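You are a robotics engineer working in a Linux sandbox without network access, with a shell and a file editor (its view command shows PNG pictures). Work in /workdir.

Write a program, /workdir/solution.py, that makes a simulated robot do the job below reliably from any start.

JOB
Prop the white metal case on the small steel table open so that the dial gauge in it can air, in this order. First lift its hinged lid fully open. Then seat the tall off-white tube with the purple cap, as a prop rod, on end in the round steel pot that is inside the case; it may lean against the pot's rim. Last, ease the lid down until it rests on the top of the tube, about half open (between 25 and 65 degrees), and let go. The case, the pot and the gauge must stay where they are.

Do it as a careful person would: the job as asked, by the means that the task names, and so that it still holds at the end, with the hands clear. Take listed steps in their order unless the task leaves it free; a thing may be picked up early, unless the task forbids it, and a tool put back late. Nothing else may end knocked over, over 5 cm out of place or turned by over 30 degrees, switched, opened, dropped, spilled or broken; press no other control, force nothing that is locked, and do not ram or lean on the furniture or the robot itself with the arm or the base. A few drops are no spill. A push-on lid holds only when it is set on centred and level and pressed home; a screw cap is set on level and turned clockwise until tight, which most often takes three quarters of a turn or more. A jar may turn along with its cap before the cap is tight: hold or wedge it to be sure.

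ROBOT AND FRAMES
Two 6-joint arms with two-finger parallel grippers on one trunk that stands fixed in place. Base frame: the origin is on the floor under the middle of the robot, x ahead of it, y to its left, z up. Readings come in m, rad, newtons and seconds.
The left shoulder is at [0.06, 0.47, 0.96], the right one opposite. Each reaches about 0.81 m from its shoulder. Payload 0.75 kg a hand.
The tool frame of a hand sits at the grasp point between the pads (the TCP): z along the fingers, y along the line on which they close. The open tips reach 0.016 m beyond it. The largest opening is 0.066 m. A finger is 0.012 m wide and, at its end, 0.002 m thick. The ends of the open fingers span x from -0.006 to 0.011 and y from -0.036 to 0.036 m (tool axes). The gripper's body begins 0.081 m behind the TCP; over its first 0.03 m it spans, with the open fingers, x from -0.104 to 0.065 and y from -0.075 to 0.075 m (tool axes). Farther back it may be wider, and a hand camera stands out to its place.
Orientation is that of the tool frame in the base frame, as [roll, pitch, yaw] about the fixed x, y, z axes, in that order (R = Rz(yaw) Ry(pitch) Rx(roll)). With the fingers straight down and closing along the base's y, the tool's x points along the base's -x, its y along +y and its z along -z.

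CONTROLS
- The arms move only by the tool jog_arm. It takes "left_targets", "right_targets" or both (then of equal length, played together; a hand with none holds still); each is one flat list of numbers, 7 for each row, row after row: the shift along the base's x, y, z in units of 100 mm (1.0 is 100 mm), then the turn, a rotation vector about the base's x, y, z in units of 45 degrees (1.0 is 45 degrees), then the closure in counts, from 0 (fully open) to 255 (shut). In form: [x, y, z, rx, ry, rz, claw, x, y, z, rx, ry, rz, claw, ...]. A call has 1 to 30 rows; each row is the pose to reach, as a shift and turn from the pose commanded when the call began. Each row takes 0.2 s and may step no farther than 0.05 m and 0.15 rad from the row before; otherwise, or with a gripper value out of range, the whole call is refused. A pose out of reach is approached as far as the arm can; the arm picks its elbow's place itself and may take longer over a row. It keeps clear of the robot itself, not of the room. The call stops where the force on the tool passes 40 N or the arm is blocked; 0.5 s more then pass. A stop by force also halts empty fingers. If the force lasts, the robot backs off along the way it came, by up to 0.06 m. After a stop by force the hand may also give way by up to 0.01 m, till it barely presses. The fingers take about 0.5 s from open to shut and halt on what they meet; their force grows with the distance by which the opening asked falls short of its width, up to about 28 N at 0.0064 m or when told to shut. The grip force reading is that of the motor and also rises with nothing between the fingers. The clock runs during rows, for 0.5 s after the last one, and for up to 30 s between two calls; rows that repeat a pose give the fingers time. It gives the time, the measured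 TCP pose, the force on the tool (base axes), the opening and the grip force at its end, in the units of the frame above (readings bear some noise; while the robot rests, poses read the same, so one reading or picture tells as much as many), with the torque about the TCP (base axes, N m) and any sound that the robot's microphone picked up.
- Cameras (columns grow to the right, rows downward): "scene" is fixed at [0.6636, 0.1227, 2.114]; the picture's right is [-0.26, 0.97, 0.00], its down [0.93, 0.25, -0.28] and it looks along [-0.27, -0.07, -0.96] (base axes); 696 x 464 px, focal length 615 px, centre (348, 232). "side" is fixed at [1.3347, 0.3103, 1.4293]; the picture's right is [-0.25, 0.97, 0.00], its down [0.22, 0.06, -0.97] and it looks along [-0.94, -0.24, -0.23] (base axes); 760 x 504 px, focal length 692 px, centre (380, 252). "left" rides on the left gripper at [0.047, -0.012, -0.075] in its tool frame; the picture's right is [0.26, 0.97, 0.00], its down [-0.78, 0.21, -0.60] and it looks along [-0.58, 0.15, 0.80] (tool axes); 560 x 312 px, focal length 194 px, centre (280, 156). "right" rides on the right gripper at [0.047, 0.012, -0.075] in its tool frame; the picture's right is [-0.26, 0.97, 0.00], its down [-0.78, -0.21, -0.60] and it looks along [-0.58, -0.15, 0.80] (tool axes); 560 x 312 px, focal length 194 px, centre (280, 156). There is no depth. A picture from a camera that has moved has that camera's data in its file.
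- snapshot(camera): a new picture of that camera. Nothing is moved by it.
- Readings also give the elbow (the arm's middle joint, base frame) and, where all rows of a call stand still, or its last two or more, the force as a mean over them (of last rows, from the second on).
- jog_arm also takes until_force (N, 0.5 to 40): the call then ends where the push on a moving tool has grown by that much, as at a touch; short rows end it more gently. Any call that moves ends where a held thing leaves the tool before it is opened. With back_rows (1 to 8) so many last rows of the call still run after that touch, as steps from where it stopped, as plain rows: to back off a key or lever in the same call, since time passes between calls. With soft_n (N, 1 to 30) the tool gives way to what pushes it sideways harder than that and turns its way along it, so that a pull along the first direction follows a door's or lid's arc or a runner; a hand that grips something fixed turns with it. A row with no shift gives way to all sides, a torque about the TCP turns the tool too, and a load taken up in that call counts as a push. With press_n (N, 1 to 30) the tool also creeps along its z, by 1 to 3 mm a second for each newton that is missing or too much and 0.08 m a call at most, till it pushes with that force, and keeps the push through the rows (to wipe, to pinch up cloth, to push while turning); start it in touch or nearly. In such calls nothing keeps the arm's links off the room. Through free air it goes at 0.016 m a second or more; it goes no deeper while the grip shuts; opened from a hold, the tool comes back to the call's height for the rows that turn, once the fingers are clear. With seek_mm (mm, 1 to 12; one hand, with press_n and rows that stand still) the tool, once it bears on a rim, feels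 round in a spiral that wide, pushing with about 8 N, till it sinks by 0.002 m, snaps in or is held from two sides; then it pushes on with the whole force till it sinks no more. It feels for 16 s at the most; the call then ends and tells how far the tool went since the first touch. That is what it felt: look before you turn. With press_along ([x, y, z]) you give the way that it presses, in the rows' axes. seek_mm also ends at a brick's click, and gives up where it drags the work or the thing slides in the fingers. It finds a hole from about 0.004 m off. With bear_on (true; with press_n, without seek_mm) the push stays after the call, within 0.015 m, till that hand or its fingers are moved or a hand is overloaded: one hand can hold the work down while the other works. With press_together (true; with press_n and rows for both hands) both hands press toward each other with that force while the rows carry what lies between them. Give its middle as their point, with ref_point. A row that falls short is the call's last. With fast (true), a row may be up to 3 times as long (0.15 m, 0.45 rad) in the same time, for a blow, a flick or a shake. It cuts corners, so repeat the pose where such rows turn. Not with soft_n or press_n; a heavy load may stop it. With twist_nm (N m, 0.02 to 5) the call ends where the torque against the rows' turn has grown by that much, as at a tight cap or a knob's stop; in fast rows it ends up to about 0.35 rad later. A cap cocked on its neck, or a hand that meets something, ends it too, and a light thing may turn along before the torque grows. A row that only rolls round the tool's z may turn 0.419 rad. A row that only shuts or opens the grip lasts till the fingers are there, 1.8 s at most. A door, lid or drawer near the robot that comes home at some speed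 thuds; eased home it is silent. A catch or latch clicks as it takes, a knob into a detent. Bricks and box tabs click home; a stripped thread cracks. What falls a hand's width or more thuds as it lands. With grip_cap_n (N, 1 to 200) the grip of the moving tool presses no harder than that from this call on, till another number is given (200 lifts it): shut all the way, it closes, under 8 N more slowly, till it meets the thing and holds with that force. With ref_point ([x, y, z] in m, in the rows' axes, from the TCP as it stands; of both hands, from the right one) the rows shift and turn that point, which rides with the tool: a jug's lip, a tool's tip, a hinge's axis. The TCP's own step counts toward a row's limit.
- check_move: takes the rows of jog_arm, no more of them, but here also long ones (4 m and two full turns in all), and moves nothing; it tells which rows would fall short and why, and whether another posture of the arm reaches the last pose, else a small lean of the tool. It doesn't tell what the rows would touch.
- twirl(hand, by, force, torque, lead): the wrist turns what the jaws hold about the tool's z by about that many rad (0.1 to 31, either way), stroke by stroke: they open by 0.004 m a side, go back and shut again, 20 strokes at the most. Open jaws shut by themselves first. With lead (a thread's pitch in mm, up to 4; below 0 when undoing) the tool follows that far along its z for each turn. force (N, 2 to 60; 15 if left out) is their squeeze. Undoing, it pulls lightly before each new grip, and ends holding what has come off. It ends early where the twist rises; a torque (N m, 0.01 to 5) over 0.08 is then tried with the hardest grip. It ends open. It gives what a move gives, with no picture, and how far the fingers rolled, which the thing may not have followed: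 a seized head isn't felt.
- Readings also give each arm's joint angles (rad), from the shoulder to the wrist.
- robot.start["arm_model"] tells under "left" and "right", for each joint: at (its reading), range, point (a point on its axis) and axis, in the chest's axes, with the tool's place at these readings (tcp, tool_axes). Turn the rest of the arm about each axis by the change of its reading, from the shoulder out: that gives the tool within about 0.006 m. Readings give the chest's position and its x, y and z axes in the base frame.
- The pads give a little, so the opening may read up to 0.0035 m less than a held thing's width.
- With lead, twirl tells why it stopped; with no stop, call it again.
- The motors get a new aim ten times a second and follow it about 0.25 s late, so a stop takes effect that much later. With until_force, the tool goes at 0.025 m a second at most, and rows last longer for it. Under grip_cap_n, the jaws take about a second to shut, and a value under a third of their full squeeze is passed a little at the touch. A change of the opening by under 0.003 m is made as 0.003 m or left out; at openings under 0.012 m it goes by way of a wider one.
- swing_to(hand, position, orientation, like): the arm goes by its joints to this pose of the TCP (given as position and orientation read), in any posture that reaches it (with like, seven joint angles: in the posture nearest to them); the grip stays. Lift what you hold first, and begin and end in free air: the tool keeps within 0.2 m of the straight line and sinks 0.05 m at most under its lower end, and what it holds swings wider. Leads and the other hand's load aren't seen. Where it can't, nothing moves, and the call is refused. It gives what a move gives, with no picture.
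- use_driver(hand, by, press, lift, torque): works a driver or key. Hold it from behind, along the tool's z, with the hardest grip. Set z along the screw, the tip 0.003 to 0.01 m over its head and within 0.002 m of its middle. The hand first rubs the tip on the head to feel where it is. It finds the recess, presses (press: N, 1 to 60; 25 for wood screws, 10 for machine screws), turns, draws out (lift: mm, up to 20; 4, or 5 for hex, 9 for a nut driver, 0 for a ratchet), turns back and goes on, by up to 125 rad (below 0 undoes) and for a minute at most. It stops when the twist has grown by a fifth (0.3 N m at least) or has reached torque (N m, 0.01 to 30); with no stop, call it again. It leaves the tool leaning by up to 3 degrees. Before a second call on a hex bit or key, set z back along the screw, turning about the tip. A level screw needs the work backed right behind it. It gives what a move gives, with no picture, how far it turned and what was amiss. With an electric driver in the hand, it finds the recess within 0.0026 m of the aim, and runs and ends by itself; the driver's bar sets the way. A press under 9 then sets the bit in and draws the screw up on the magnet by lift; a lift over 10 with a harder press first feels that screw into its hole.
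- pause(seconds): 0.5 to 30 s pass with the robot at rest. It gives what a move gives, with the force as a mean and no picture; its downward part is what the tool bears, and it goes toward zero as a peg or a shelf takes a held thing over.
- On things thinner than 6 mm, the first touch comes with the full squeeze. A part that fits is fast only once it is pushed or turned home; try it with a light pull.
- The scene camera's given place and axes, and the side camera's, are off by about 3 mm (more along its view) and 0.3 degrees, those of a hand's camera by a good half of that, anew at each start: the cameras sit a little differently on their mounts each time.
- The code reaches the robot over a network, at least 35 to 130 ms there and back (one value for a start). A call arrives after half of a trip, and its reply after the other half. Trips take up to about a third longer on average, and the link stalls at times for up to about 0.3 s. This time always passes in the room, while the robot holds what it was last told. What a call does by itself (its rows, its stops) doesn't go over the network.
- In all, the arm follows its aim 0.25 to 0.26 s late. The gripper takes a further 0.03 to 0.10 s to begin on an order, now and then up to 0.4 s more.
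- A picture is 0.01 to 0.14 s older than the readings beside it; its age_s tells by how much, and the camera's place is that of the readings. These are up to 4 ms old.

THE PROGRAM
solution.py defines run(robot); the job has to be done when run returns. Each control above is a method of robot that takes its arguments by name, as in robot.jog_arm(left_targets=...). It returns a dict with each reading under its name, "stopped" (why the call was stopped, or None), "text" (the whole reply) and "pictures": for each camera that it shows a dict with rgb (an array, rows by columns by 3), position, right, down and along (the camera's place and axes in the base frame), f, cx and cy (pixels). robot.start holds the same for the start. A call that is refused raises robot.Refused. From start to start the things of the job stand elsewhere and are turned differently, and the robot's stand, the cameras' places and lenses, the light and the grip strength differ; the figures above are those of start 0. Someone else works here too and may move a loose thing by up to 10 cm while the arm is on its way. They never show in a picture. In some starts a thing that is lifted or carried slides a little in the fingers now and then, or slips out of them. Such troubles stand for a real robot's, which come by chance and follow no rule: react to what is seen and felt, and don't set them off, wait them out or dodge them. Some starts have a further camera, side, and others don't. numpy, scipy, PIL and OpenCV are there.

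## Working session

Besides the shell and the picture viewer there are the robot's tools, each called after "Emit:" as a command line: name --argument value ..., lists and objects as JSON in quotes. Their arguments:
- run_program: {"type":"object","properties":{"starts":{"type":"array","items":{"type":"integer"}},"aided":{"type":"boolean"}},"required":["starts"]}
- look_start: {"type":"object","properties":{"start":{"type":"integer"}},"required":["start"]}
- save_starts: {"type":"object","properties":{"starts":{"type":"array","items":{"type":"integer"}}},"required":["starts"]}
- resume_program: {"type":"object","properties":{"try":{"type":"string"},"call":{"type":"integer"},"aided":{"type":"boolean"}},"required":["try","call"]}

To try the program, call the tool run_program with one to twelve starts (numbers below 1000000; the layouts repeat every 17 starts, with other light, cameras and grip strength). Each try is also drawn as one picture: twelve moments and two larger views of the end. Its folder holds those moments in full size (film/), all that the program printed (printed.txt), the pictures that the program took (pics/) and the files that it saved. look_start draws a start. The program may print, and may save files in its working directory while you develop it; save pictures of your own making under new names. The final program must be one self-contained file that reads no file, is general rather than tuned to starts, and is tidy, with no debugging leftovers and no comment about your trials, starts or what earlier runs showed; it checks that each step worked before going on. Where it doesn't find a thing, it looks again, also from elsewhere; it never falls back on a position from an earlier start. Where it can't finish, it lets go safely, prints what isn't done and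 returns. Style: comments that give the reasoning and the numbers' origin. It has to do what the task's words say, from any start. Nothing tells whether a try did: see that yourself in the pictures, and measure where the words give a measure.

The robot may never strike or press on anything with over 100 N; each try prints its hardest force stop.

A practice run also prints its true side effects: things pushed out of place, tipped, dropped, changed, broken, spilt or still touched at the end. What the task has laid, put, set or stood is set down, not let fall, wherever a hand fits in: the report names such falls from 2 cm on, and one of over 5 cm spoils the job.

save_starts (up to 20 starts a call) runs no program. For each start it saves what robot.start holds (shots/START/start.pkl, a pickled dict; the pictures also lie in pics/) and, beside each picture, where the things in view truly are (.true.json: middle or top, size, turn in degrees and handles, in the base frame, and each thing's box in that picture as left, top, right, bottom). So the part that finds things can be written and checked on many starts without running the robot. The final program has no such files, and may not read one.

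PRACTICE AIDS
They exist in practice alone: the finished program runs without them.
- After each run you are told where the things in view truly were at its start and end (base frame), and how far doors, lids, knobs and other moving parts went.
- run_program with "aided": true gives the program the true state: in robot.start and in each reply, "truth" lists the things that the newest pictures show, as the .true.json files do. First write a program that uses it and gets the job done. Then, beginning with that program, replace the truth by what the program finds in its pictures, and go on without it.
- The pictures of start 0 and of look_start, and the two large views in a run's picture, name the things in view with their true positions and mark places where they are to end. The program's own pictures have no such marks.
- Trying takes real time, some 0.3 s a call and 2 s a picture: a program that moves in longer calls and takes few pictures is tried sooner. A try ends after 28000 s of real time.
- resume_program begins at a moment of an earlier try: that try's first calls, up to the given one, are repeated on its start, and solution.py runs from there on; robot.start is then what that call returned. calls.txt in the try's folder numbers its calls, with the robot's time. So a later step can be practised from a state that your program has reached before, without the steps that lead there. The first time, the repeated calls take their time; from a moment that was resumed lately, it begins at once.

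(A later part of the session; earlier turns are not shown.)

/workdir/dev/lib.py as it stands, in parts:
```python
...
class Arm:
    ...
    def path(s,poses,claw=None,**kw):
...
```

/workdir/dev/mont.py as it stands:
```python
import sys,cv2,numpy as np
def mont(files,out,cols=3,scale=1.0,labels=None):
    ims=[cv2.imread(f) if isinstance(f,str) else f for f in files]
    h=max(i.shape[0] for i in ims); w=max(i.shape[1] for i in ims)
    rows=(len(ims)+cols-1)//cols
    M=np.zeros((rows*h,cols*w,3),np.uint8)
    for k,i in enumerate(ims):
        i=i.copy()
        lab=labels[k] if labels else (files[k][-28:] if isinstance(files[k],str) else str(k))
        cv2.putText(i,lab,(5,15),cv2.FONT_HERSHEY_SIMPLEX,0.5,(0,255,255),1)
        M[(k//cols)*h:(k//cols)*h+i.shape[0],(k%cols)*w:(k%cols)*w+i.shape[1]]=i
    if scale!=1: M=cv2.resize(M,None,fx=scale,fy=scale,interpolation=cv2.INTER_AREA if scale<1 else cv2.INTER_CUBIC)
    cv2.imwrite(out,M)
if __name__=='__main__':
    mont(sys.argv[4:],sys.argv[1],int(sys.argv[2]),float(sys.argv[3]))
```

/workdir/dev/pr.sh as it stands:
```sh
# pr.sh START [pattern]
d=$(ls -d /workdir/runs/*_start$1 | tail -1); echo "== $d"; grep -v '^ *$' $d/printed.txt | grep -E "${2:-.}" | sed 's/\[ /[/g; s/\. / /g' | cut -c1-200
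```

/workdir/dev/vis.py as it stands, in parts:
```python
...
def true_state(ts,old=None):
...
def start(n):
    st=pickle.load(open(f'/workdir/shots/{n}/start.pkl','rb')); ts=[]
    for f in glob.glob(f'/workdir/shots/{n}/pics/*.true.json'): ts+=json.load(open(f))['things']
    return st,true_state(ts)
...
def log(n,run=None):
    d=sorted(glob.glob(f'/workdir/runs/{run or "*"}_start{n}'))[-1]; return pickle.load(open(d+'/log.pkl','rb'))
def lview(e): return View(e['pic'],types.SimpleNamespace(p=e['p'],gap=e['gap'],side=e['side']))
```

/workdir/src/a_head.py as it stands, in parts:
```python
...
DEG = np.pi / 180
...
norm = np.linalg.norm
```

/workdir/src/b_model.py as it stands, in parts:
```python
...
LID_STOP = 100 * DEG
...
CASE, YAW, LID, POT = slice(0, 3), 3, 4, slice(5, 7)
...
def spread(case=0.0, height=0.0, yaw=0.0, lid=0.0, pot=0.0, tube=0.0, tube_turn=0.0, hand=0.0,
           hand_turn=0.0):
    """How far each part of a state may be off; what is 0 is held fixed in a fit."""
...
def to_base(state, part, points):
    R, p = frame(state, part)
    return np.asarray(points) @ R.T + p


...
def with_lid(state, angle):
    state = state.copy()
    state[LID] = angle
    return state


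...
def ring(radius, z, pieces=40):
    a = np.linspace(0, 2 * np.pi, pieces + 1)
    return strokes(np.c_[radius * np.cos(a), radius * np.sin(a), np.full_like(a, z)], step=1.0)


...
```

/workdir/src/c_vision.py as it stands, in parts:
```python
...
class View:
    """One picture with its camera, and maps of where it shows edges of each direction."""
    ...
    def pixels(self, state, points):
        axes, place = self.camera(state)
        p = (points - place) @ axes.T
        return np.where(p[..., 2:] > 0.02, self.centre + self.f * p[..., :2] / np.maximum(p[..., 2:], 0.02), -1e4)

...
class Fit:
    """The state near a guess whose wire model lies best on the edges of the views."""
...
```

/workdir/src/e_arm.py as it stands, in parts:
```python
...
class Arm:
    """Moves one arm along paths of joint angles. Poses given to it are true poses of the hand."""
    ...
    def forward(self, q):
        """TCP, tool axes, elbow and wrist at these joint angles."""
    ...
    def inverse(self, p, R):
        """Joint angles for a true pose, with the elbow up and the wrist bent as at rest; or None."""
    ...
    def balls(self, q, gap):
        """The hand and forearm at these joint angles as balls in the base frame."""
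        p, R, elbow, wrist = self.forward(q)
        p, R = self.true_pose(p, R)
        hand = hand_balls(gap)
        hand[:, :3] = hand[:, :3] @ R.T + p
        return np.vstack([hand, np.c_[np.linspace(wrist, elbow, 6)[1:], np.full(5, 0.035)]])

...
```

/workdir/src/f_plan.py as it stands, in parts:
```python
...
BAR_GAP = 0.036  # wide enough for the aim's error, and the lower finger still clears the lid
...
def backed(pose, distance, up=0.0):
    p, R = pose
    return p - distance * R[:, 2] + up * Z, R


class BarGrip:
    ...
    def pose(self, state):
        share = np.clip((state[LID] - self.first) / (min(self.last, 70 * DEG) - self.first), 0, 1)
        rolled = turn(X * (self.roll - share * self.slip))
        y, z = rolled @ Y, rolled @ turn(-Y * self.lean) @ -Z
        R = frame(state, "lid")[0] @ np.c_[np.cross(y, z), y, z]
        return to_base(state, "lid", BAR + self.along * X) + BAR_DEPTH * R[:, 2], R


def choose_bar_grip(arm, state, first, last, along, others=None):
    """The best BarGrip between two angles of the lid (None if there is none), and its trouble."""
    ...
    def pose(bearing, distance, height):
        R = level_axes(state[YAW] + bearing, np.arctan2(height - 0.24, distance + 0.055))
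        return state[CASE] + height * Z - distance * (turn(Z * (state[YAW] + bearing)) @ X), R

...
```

View /workdir/runs/011_start15/film.png

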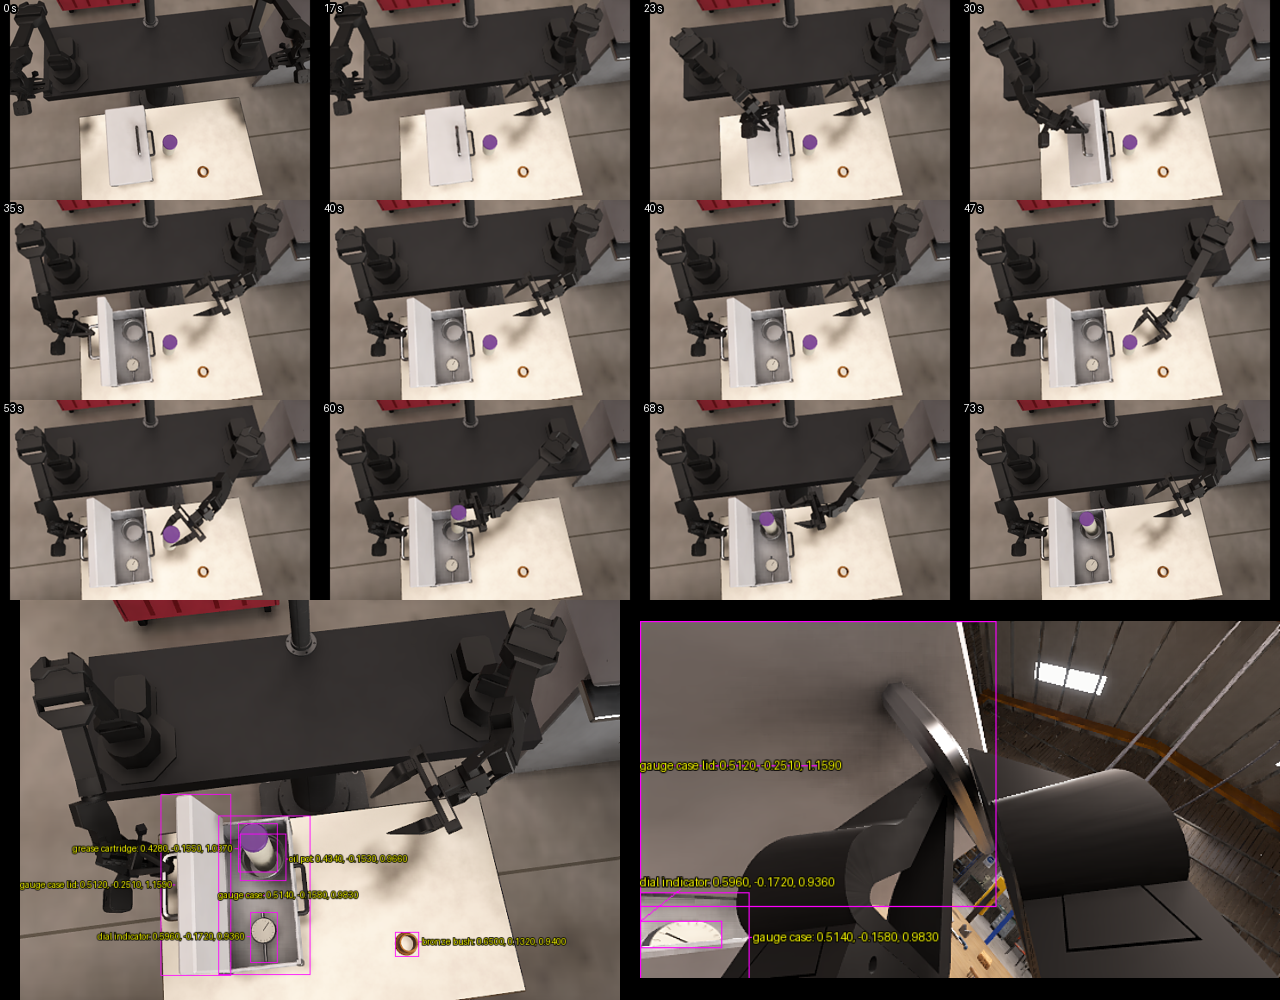

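```bash
cd /workdir; sh dev/pr.sh 15; sh dev/pr.sh 11
```

```text
== /workdir/runs/011_start15
2 take_post l 0.76 e[2 0 -10][0.5 2 -0.6] LID 0.0 d[0 0] m[-2 1 3] | lid -0.0 piv [0 0 0]
5 grasp_bar r 0.60 e[2 2 3][4 2.3 -1.4] m[-4 -1 3] | lid -0.0 piv [0 0 0]
7 grasp_bar r 0.56 e[3 2 1][4.2 2.1 -1.9] m[2 -2 -2] | lid -0.0 piv [0 0 0]
11 watch l 0.72 LID 36.1 d[3 0] rm[-2 6 -4] g8.3 | lid 36.7 piv [2 1 0]
13 watch l 0.65 LID 66.5 d[-1 0] rm[-4 4 8] g8.3 | lid 67.7 piv [2 1 0]
15 watch l 0.72 LID 87.2 d[1 0] rm[-1 2 9] g8.3 | lid 89.1 piv [2 1 0]
17 watch l 0.73 LID 97.4 d[0 0] rm[0 0 8] g8.3 | lid 99.9 piv [2 1 0]
19 watch l 0.69 LID 101.4 d[1 -1] rm[0 1 9] g8.3 | lid 100.0 piv [2 -2 0]
23 grasp_tube l 0.70 e[5 -5 -1][-0.9 0.9 -1.7] dt[2 0 -1] m[2 3 2] | lid 100.0 piv [2 -3 0]
25 grasp_tube l 0.71 e[5 -3 -1][-1.4 1.1 -1.7] dt[0 1 0] m[0 4 -9] | lid 100.0 piv [2 -3 0]
29 look_holdi l 0.60 dt[-1 5 -2] m[-1 -5 -16] | lid 100.0 piv [2 -3 0]
29 look_holdi l 0.62 e[7 2 -6][-0.5 2 -1.4] m[-1 -5 -16] | lid 100.0 piv [2 -3 0]
31 look_holdi l 0.65 mid[-1 42 138] tilt[-22 -3] m[4 1 -2] | lid 100.0 piv [2 -3 0] mid [-6 46 139] tilt 22
31 look_holdi l 0.73 e[6 1 -3][-0.7 0.9 -2.8] m[4 1 -2] | lid 100.0 piv [2 -3 0] mid [-6 46 139] tilt 22
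33 look_holdi l 0.63 mid[-6 30 85] tilt[-12 -2] m[-2 0 -1] | lid 100.0 piv [2 -3 0] mid [-11 37 83] tilt 11
33 look_holdi l 0.60 e[6 1 -5][-0.1 1.8 -2.5] m[-2 0 -1] | lid 100.0 piv [2 -3 0] mid [-11 37 83] tilt 11
35 look_holdi l 0.62 mid[-7 27 73] tilt[-5 -1] m[-4 4 36] | lid 100.0 piv [2 -2 0] mid [-9 31 74] tilt 6
35 look_holdi l 0.55 e[3 -1 -3][0.5 1.7 -1.9] m[-4 4 36] | lid 100.0 piv [2 -2 0] mid [-9 31 74] tilt 6
37 look_holdi l 0.49 mid[-7 14 78] tilt[-10 -5] m[-11 9 81] | lid 100.0 piv [2 -2 0] mid [-5 30 70] tilt 4
37 look_holdi l 0.56 e[3 -1 2][0.4 0.7 -2 ] m[-11 9 81] | lid 100.0 piv [2 -2 0] mid [-5 30 70] tilt 4
41 take_post l 0.68 e[6 6 -14][-0.5 2.6 -1.1] LID 98.8 d[0 0] m[-4 -2 2] | lid 100.0 piv [2 -3 0] mid [-6 -2 0] tilt 0
42 seat_tube l 0.26 mid[-17 28 83] tilt[-14 -1] m[-4 -2 2] | lid 100.0 piv [2 -3 0] mid [-6 -2 0] tilt 0
Traceback (most recent call last):
  File "solution.py", line 1136, in run
    try: _run(_Spy(robot))
         ~~~~^^^^^^^^^^^^^
  File "solution.py", line 1080, in run
    job.seat_tube()
    ~~~~~~~~~~~~~^^
  File "solution.py", line 1049, in seat_tube
    self.look(left, ("tube", "pot"), tube=(0.008, 0.008, 0.002), tube_turn=(4, 4, 0))
    ~~~~~~~~~^^^^^^^^^^^^^^^^^^^^^^^^^^^^^^^^^^^^^^^^^^^^^^^^^^^^^^^^^^^^^^^^^^^^^^^^
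  File "solution.py", line 873, in look
    raise Failed(f"the {arm.side} hand doesn't see things where they were")
<run_path>.Failed: the left hand doesn't see things where they were
real time 194
== /workdir/runs/010_start11
2 take_post l 0.77 e[-1 1 12][-2.6 2.1 1.6] LID 0.0 d[0 0] m[-2 1 4] | lid -0.0 piv [0 0 0]
5 grasp_bar r 0.72 e[-2 -4 6][0.7 3.2 -1.9] m[-1 -1 2] | lid -0.0 piv [0 0 0]
7 grasp_bar r 0.62 e[1 -4 6][0.3 3.8 -2.8] m[2 -2 -1] | lid -0.0 piv [0 0 0]
11 watch l 0.72 LID 33.0 d[0 0] rm[-2 6 -4] g7.7 | lid 32.8 piv [0 0 0]
13 watch l 0.70 LID 64.3 d[0 0] rm[-2 3 7] g7.7 | lid 65.2 piv [0 0 0]
15 watch l 0.74 LID 85.8 d[0 1] rm[-1 2 7] g7.7 | lid 87.9 piv [0 0 0]
17 watch l 0.76 LID 102.7 d[0 1] rm[0 1 7] g7.3 | lid 99.9 piv [0 0 0]
21 grasp_tube l 0.73 e[2 10 10][-3.3 1.7 3 ] dt[-4 1 -1] m[2 1 6] | lid 100.0 piv [0 0 0]
23 grasp_tube l 0.77 e[4 12 9][-3.1 1.9 3.4] dt[1 2 1] m[-1 2 0] | lid 100.0 piv [0 0 0]
27 look_holdi l 0.69 dt[-2 0 1] m[2 -1 -13] | lid 100.0 piv [0 0 0]
27 look_holdi l 0.60 e[4 12 11][-3.5 3.2 2.2] m[2 -1 -13] | lid 100.0 piv [0 0 0]
29 look_holdi l 0.70 mid[-2 -1 145] tilt[1 0] m[-1 -1 -3] | lid 100.0 piv [0 0 0] mid [-3 -1 142] tilt 2
29 look_holdi l 0.55 e[2 7 9][-1.5 2.6 1 ] m[-1 -1 -3] | lid 100.0 piv [0 0 0] mid [-3 -1 142] tilt 2
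31 look_holdi l 0.66 mid[1 -2 80] tilt[2 1] m[2 -3 -14] | lid 100.0 piv [0 0 0] mid [4 1 79] tilt 2
31 look_holdi l 0.57 e[5 6 11][-1 2.5 1.9] m[2 -3 -14] | lid 100.0 piv [0 0 0] mid [4 1 79] tilt 2
33 look_holdi l 0.62 mid[2 2 38] tilt[0 0] m[2 2 0] | lid 100.0 piv [0 0 0] mid [4 6 35] tilt 1
33 look_holdi l 0.62 e[4 3 10][-0.1 2.6 2.8] m[2 2 0] | lid 100.0 piv [0 0 0] mid [4 6 35] tilt 1
35 look_holdi l 0.64 mid[2 5 4] tilt[0 0] m[2 1 11] | lid 100.0 piv [0 0 0] mid [4 11 1] tilt 2
35 look_holdi l 0.56 e[7 6 8][-1.4 3.1 3.8] m[2 1 11] | lid 100.0 piv [0 0 0] mid [4 11 1] tilt 2
39 take_post l 0.75 e[3 8 8][-3.5 2.4 1 ] LID 102.1 d[0 0] m[-3 -2 7] | lid 100.0 piv [0 0 0] mid [3 7 0] tilt 0
40 seat_tube l 0.61 mid[3 11 1] tilt[1 0] m[-3 -2 7] | lid 100.0 piv [0 0 0] mid [3 7 0] tilt 0
42 watch l 0.75 LID 75.2 d[-1 -1] rm[0 0 3] g7.3 | lid 77.3 piv [0 0 0] mid [3 7 0] tilt 0
44 watch l 0.71 LID 60.5 d[0 0] rm[1 -1 6] g7.3 | lid 62.0 piv [0 0 0] mid [3 7 0] tilt 0
46 watch l 0.71 LID 55.5 d[0 0] rm[0 1 5] g7.3 | lid 56.9 piv [0 0 0] mid [3 7 0] tilt 0
46 lower_lid l 0.66 mid[3 10 1] tilt[1 0] m[-3 -2 7] | lid 56.9 piv [0 0 0] mid [3 7 0] tilt 0
48 watch l 0.71 LID 51.7 d[0 0] rm[0 1 4] g7.3 | lid 52.9 piv [0 0 0] mid [3 10 1] tilt 2
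48 lower_lid l 0.65 mid[3 14 0] tilt[0 0] m[-3 -2 7] | lid 52.9 piv [0 0 0] mid [3 10 1] tilt 2
50 watch l 0.71 LID 48.1 d[0 0] rm[0 0 3] g7.3 | lid 49.0 piv [0 0 0] mid [2 16 2] tilt 5
50 lower_lid l 0.63 mid[2 20 0] tilt[-3 0] m[-3 -2 7] | lid 49.0 piv [0 0 0] mid [2 16 2] tilt 5
52 watch l 0.70 LID 43.8 d[0 0] rm[0 2 1] g7.3 | lid 44.1 piv [0 0 0] mid [1 23 1] tilt 9
52 lower_lid l 0.60 mid[1 29 1] tilt[-7 -1] m[-3 -2 7] | lid 44.1 piv [0 0 0] mid [1 23 1] tilt 9
54 watch l 0.71 LID 43.3 d[1 2] rm[1 -1 6] g7.0 | lid 43.9 piv [1 3 2] mid [1 24 1] tilt 10
54 lower_lid l 0.63 mid[1 28 2] tilt[-9 0] m[-3 -2 7] | lid 43.9 piv [1 3 2] mid [1 24 1] tilt 10
59 watch l 0.71 LID 44.0 d[0 0] rm[0 1 7] g36.0 | lid 44.6 piv [2 2 0] mid [1 22 2] tilt 9
real time 227
```

```bash
cd /workdir/dev; cat > v6.py <<'E'
from vis import *
ims=[]
for n in (11,0,3,15):
    L=[e for e in log(n) if e['who']=='watch' and e['state'][LID]>90*DEG][-1]
    v=lview(L); s=L['state'].copy(); ts=true_state([v_ for k,v_ in L['truth'].items() if k!='p0']); s[POT]=ts[POT]
    c=v.pixels(s,to_base(s,'pot',[0,0,0.07])).astype(int)
    im=cv2.resize(v.rgb[c[1]-45:c[1]+45,c[0]-60:c[0]+60,::-1],None,fx=4,fy=4,interpolation=cv2.INTER_CUBIC); ims.append(im)
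    if n==11: full=cv2.resize(v.rgb[...,::-1],(480,268))
for i,(cam,pic,arm,s) in enumerate(pickle.load(open('d007.pkl','rb'))):
    if i in (7,8):
        v=View(pic); c=v.pixels(s,to_base(s,'pot',[0,0,0.07])).astype(int)
        ims.append(cv2.resize(v.rgb[c[1]-45:c[1]+45,c[0]-60:c[0]+60,::-1],None,fx=4,fy=4,interpolation=cv2.INTER_CUBIC))
mont(ims,'/tmp/a.png',3)
E
python v6.py
```

```text
(no output)
```

View /tmp/a.png

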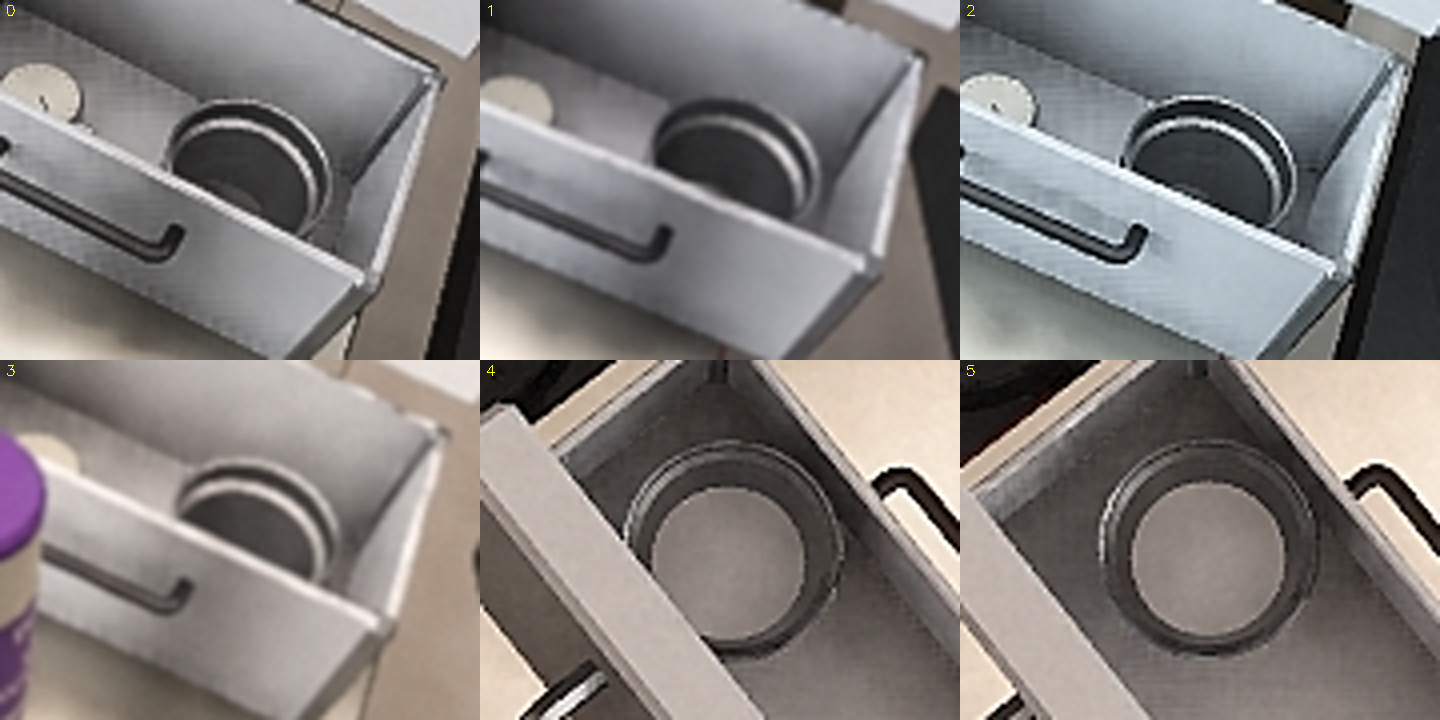

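```bash
cd /workdir/dev; cat > v7.py <<'E'
import vis,os
from vis import *
G=vis.__dict__
if not os.path.exists('/tmp/potitems.pkl'):
  items=[]
  for n in (11,0,3,15):
    seen=set()
    for e in log(n):
      if e['side']=='left' and 'oil pot' in e['truth'] and e['n'] not in seen and e['state'][LID]>90*DEG and e['n']<(36 if n==15 else 43) and e['who'] in('watch','look_holding'):
        seen.add(e['n']); v=lview(e); g=e['guess'].copy(); ts=true_state(list(v for k,v in e['truth'].items() if k!='p0'))
        g[POT]=ts[POT]; g[LID]=ts[LID]
        f=Fit([v],g,('body','lid'),spread(hand=0.004,hand_turn=1.5)); items.append((f"{n}:{e['n']}{e['who'][0]}",v,f.state))
  for i,(cam,pic,arm,s) in enumerate(pickle.load(open('d007.pkl','rb'))):
    if i in (7,8,9,17):
        v=View(pic); items.append((f'd{i}{cam}',v,Fit([v],s,('body','lid'),spread(case=0.005,height=0.002,lid=2)).state))
  pickle.dump(items,open('/tmp/potitems.pkl','wb'))
items=pickle.load(open('/tmp/potitems.pkl','rb'))
G['POT_INNER']=0.045
sets={'A':[(47,84),(44.5,71),(42,64),(36.5,9.5)],'B':[(47,82),(45.5,86),(44.5,71),(42,64),(36.5,9.5)],'C':[(47,83),(36.5,9.5)],'D':[(46.5,83),(44.5,71),(36.5,9.5)]}
for name,v,s in items:
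    out=name.ljust(9)
    for k,rings in sets.items():
        G['POT_EDGES']=np.vstack([ring(r/1000,z/1000) for r,z in rings])
        g=s.copy(); g[POT]+=[0.012,-0.015]
        f=Fit([v],g,('pot',),spread(pot=0.02)); out+=' | %s %.2f %4d %s'%(k,f.score,f.length['pot'],str(((f.state-s)[POT]*1000).round().astype(int)).ljust(9))
    print(out)
E
python v7.py
```

```text
11:17w    | A 0.69  211 [0 0]     | B 0.71  293 [0 0]     | C 0.57  102 [0 1]     | D 0.66  156 [0 0]    
11:27l    | A 0.33   35 [35 36]   | B 0.36   68 [36 36]   | C 0.32   34 [34 36]   | D 0.32   34 [33 36]  
11:29l    | A 0.49  435 [-3  5]   | B 0.51  556 [-2  7]   | C 0.57  194 [-1  4]   | D 0.54  319 [-4  5]  
11:31l    | A 0.59  435 [1 1]     | B 0.61  550 [1 1]     | C 0.59  205 [0 1]     | D 0.57  320 [1 1]    
11:33l    | A 0.53  432 [0 2]     | B 0.56  552 [0 2]     | C 0.57  212 [0 0]     | D 0.57  307 [0 1]    
11:35l    | A 0.46  335 [ 1 -1]   | B 0.47  470 [1 1]     | C 0.45  170 [ 2 -1]   | D 0.45  245 [ 1 -1]  
0:17w     | A 0.62  220 [-1  1]   | B 0.65  303 [-1  1]   | C 0.54  105 [-1  1]   | D 0.61  161 [-1  0]  
0:19w     | A 0.61  212 [ 0 -3]   | B 0.64  289 [ 0 -4]   | C 0.51  101 [ 0 -3]   | D 0.59  156 [ 0 -4]  
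0:29l     | A 0.20    0 [ 12 -15] | B 0.32   86 [72 -6]   | C 0.35   65 [72 22]   | D 0.35   85 [72 23]  
0:31l     | A 0.61  320 [ 2 -4]   | B 0.58  400 [ 2 -4]   | C 0.64  160 [ 2 -5]   | D 0.56  235 [ 2 -4]  
0:33l     | A 0.57  463 [-2  0]   | B 0.55  604 [-1  0]   | C 0.61  244 [-2  0]   | D 0.53  339 [-2  1]  
0:35l     | A 0.53  480 [-1  1]   | B 0.51  605 [-1  1]   | C 0.62  250 [-1  1]   | D 0.54  350 [-1  2]  
0:37l     | A 0.43  425 [1 1]     | B 0.45  550 [1 1]     | C 0.45  240 [-2  4]   | D 0.44  330 [-3  3]  
3:17w     | A 0.70  219 [-1  0]   | B 0.72  303 [0 0]     | C 0.59  105 [0 0]     | D 0.67  163 [0 0]    
3:19w     | A 0.69  214 [-1 -1]   | B 0.72  291 [ 0 -2]   | C 0.54  101 [ 0 -1]   | D 0.63  158 [-1 -2]  
3:29l     | A 0.20    0 [ 12 -15] | B 0.20    0 [ 12 -15] | C 0.20    0 [ 12 -15] | D 0.20    0 [ 12 -15]
3:31l     | A 0.65  323 [ 0 -3]   | B 0.64  433 [ 1 -3]   | C 0.64  174 [ 0 -3]   | D 0.64  234 [ 0 -2]  
3:33l     | A 0.56  392 [ 3 -1]   | B 0.58  498 [ 4 -2]   | C 0.59  196 [ 1 -1]   | D 0.56  291 [1 0]    
3:35l     | A 0.49  457 [-2  4]   | B 0.49  592 [-3  4]   | C 0.53  237 [-2  4]   | D 0.50  342 [-3  4]  
3:37l     | A 0.42  459 [-3  5]   | B 0.45  574 [-4  5]   | C 0.47  229 [-2  5]   | D 0.44  329 [-4  5]  
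15:17w    | A 0.69  177 [-1  2]   | B 0.72  249 [-1  3]   | C 0.59   71 [-1  4]   | D 0.66  125 [-1  2]  
15:19w    | A 0.67  174 [-1 -1]   | B 0.69  243 [ 0 -1]   | C 0.55   71 [0 0]     | D 0.65  122 [ 0 -2]  
15:29l    | A 0.43   34 [-2 -6]   | B 0.42   55 [-1 -5]   | C 0.38   26 [-3 -6]   | D 0.42   32 [-2 -6]  
15:31l    | A 0.69  168 [ 3 -1]   | B 0.70  228 [ 3 -1]   | C 0.63   75 [3 0]     | D 0.63  123 [ 3 -1]  
15:33l    | A 0.47  239 [ 3 -4]   | B 0.49  344 [ 3 -5]   | C 0.42  129 [ 3 -4]   | D 0.47  179 [ 3 -4]  
15:35l    | A 0.45  210 [0 5]     | B 0.52  265 [0 6]     | C 0.44   85 [-1  6]   | D 0.51  145 [0 6]    
d7scene   | A 0.62  488 [2 0]     | B 0.60  618 [2 0]     | C 0.66  244 [ 2 -1]   | D 0.61  355 [ 3 -1]  
d8scene   | A 0.62  597 [ 1 -1]   | B 0.60  761 [ 2 -1]   | C 0.71  291 [1 0]     | D 0.63  447 [ 3 -1]  
d9scene   | A 0.63  598 [1 0]     | B 0.64  762 [ 3 -1]   | C 0.71  291 [1 0]     | D 0.66  448 [ 3 -1]  
d17scene  | A 0.64  598 [1 0]     | B 0.64  762 [ 3 -1]   | C 0.70  291 [2 0]     | D 0.65  448 [ 3 -1]  
```

```bash
cd /workdir/dev; cat p1.py; cat > p2.py <<'E'
from vis import *
for n in (10,12,16,0,6):
    st,s=start(n); rb=types.SimpleNamespace(start=st); L,R=Arm(rb,'left'),Arm(rb,'right')
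    g,c=choose_bar_grip(R,s,0.0,LID_STOP,-0.028)
    sp=lambda a,p: norm(a.forward(a.inverse(*p))[3]-a.shoulder)
    print(n,'right only',c,None if g is None else (np.array([g.roll,g.lean,g.slip])/DEG,sp(R,g.pose(s))))
    for a in np.array([15,20,25,30,35,40])*DEG:
        l,lc=choose_bar_grip(L,s,0.0,a,0.022); at=with_lid(s,a)
        h=L.balls(L.inverse(*l.pose(at)),0.01)
        t,tc=choose_bar_grip(R,s,a,LID_STOP,-0.028,h)
        def room(a,b): return np.min(norm(a[:,None,:3]-b[:,:3],axis=2)-a[:,3:]-b[:,3])
        if t is None: print('  ',a/DEG,lc,'none'); continue
        w=R.balls(R.inverse(*backed(t.pose(at),0.12)),BAR_GAP)
        print('   %2.0f L %.2f %s %.3f | R %.2f %s %.3f | room at grasp %.3f wait-pre %.3f'%(a/DEG,lc,np.array([l.roll,l.lean,l.slip])/DEG,max(sp(L,l.pose(s)),sp(L,l.pose(at))),tc,np.array([t.roll,t.lean,t.slip])/DEG,sp(R,t.pose(at)),room(R.balls(R.inverse(*t.pose(at)),BAR_GAP),h),room(w,L.balls(L.inverse(*backed(l.pose(s),0.08)),BAR_GAP))))
E
python p2.py
```

```text
from vis import *
for n in range(17):
    st,s=start(n); robot=types.SimpleNamespace(start=st); L,R=Arm(robot,'left'),Arm(robot,'right'); s[POT]=-0.07,0.019
    t=time.time()
    def sh(A,g,c):
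        if g is None: return 'None'
        qs=[A.inverse(*g.pose(with_lid(s,a))) for a in np.linspace(g.first,g.last,6)]
        return 'roll %3.0f lean %2.0f slip %2.0f c %5.2f d %.3f clear %.3f q4 %.1f'%(g.roll/DEG,g.lean/DEG,g.slip/DEG,c,max(norm(A.forward(q)[3]-A.shoulder) for q in qs),clearance(with_lid(s,g.first),A.balls(qs[0],BAR_GAP),('bar',)),qs[-1][4])
    g,c=choose_bar_grip(R,s,0,LID_STOP,-0.028)
    print(n,sh(R,g,c))
    if c>2:
        for h in (25,35,45):
            print('      ',h,'L',sh(L,*choose_bar_grip(L,s,0,h*DEG,0.02)),'| R',sh(R,*choose_bar_grip(R,s,h*DEG,LID_STOP,-0.028)))
10 right only 5.265045432705215 (array([60., 30., 20.]), np.float64(0.576326107789276))
   15 L 0.53 [-45.  25.  20.] 0.555 | R 1.22 [60. 20. 20.] 0.561 | room at grasp 0.009 wait-pre 0.135
   20 L 0.64 [-40.  30.  30.] 0.553 | R 1.01 [60. 20. 20.] 0.552 | room at grasp 0.007 wait-pre 0.134
   25 L 0.98 [-50.  40.  20.] 0.554 | R 3.91 [65. 15. 10.] 0.544 | room at grasp 0.001 wait-pre 0.147
   30 L 2.40 [-50.  45.  20.] 0.565 | R 8.88 [65. 20. 20.] 0.529 | room at grasp -0.002 wait-pre 0.147
   35 L 5.95 [-55.  45.  20.] 0.575 | R 5.78 [65. 20. 20.] 0.522 | room at grasp -0.000 wait-pre 0.156
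   40 L 12.51 [-55.  45.  30.] 0.574 | R 5.54 [55. 20. 10.] 0.523 | room at grasp -0.000 wait-pre 0.167
12 right only 27.891281301291876 (array([65., 30., 40.]), np.float64(0.5975095522573256))
   15 L 0.29 [-30.  25.  20.] 0.551 | R 9.09 [60. 30. 30.] 0.580 | room at grasp 0.004 wait-pre 0.112
   20 L 0.41 [-35.  30.  20.] 0.547 | R 7.35 [65. 20. 20.] 0.571 | room at grasp 0.002 wait-pre 0.131
   25 L 0.51 [-60.  25.  10.] 0.545 | R 3.19 [60. 20. 20.] 0.569 | room at grasp 0.010 wait-pre 0.166
   30 L 0.59 [-50.  30.  20.] 0.554 | R 2.21 [60. 20. 20.] 0.560 | room at grasp 0.007 wait-pre 0.161
   35 L 0.98 [-40.  40.  30.] 0.552 | R 4.09 [65. 15. 20.] 0.554 | room at grasp 0.001 wait-pre 0.151
   40 L 1.90 [-40.  45.  30.] 0.561 | R 8.79 [65. 25. 30.] 0.535 | room at grasp -0.002 wait-pre 0.150
16 right only 18.672391429198537 (array([60., 35., 30.]), np.float64(0.5949731815556718))
   15 L 0.63 [-50.  30.  20.] 0.555 | R 5.27 [60. 30. 20.] 0.574 | room at grasp 0.007 wait-pre 0.134
   20 L 0.97 [-50.  40.  20.] 0.554 | R 6.13 [65. 20. 10.] 0.570 | room at grasp 0.002 wait-pre 0.138
   25 L 2.19 [-50.  45.  20.] 0.564 | R 9.43 [65. 25. 20.] 0.556 | room at grasp -0.002 wait-pre 0.139
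   30 L 5.35 [-55.  45.  20.] 0.573 | R 5.83 [65. 20. 10.] 0.555 | room at grasp -0.000 wait-pre 0.150
   35 L 11.40 [-60.  45.  20.] 0.581 | R 5.67 [60. 20. 10.] 0.553 | room at grasp -0.000 wait-pre 0.161
   40 L 20.92 [-60.  45.  30.] 0.581 | R 5.59 [50. 20.  0.] 0.555 | room at grasp -0.000 wait-pre 0.173
0 right only 2.4665834089423 (array([60., 30., 20.]), np.float64(0.5652900799251))
   15 L 1.52 [-50.  40.  20.] 0.562 | R 4.06 [65. 20. 10.] 0.547 | room at grasp 0.002 wait-pre 0.129
   20 L 3.62 [-55.  45.  20.] 0.564 | R 5.68 [65. 20. 10.] 0.539 | room at grasp -0.000 wait-pre 0.138
   25 L 8.09 [-60.  45.  20.] 0.573 | R 5.61 [60. 20. 10.] 0.539 | room at grasp -0.000 wait-pre 0.149
   30 L 15.72 [-65.  45.  20.] 0.582 | R 5.50 [55. 20.  0.] 0.538 | room at grasp -0.000 wait-pre 0.160
   35 L 27.19 [-70.  45.  20.] 0.591 | R 5.40 [50. 25.  0.] 0.528 | room at grasp -0.000 wait-pre 0.170
   40 L 42.71 [-70.  45.  30.] 0.591 | R 5.23 [40. 25.  0.] 0.535 | room at grasp -0.000 wait-pre 0.182
6 right only 1.5580957350363676 (array([60., 25., 20.]), np.float64(0.5633601462015829))
   15 L 1.41 [-25.  45.  30.] 0.558 | R 22.90 [70. 20. 20.] 0.528 | room at grasp -0.008 wait-pre 0.094
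   20 L 1.64 [-25.  45.  40.] 0.558 | R 12.40 [70.  0. 10.] 0.562 | room at grasp -0.003 wait-pre 0.116
   25 L 2.79 [-20.  45.  50.] 0.568 | R 8.78 [65. 20. 10.] 0.520 | room at grasp -0.002 wait-pre 0.098
   30 L 5.46 [-25.  45.  50.] 0.572 | R 5.68 [65. 20. 10.] 0.512 | room at grasp -0.000 wait-pre 0.115
   35 L 11.49 [-30.  45.  50.] 0.581 | R 5.55 [60. 25. 10.] 0.503 | room at grasp -0.000 wait-pre 0.126
   40 L 21.38 [-35.  45.  50.] 0.590 | R 5.46 [55. 25. 10.] 0.500 | room at grasp -0.000 wait-pre 0.143
```

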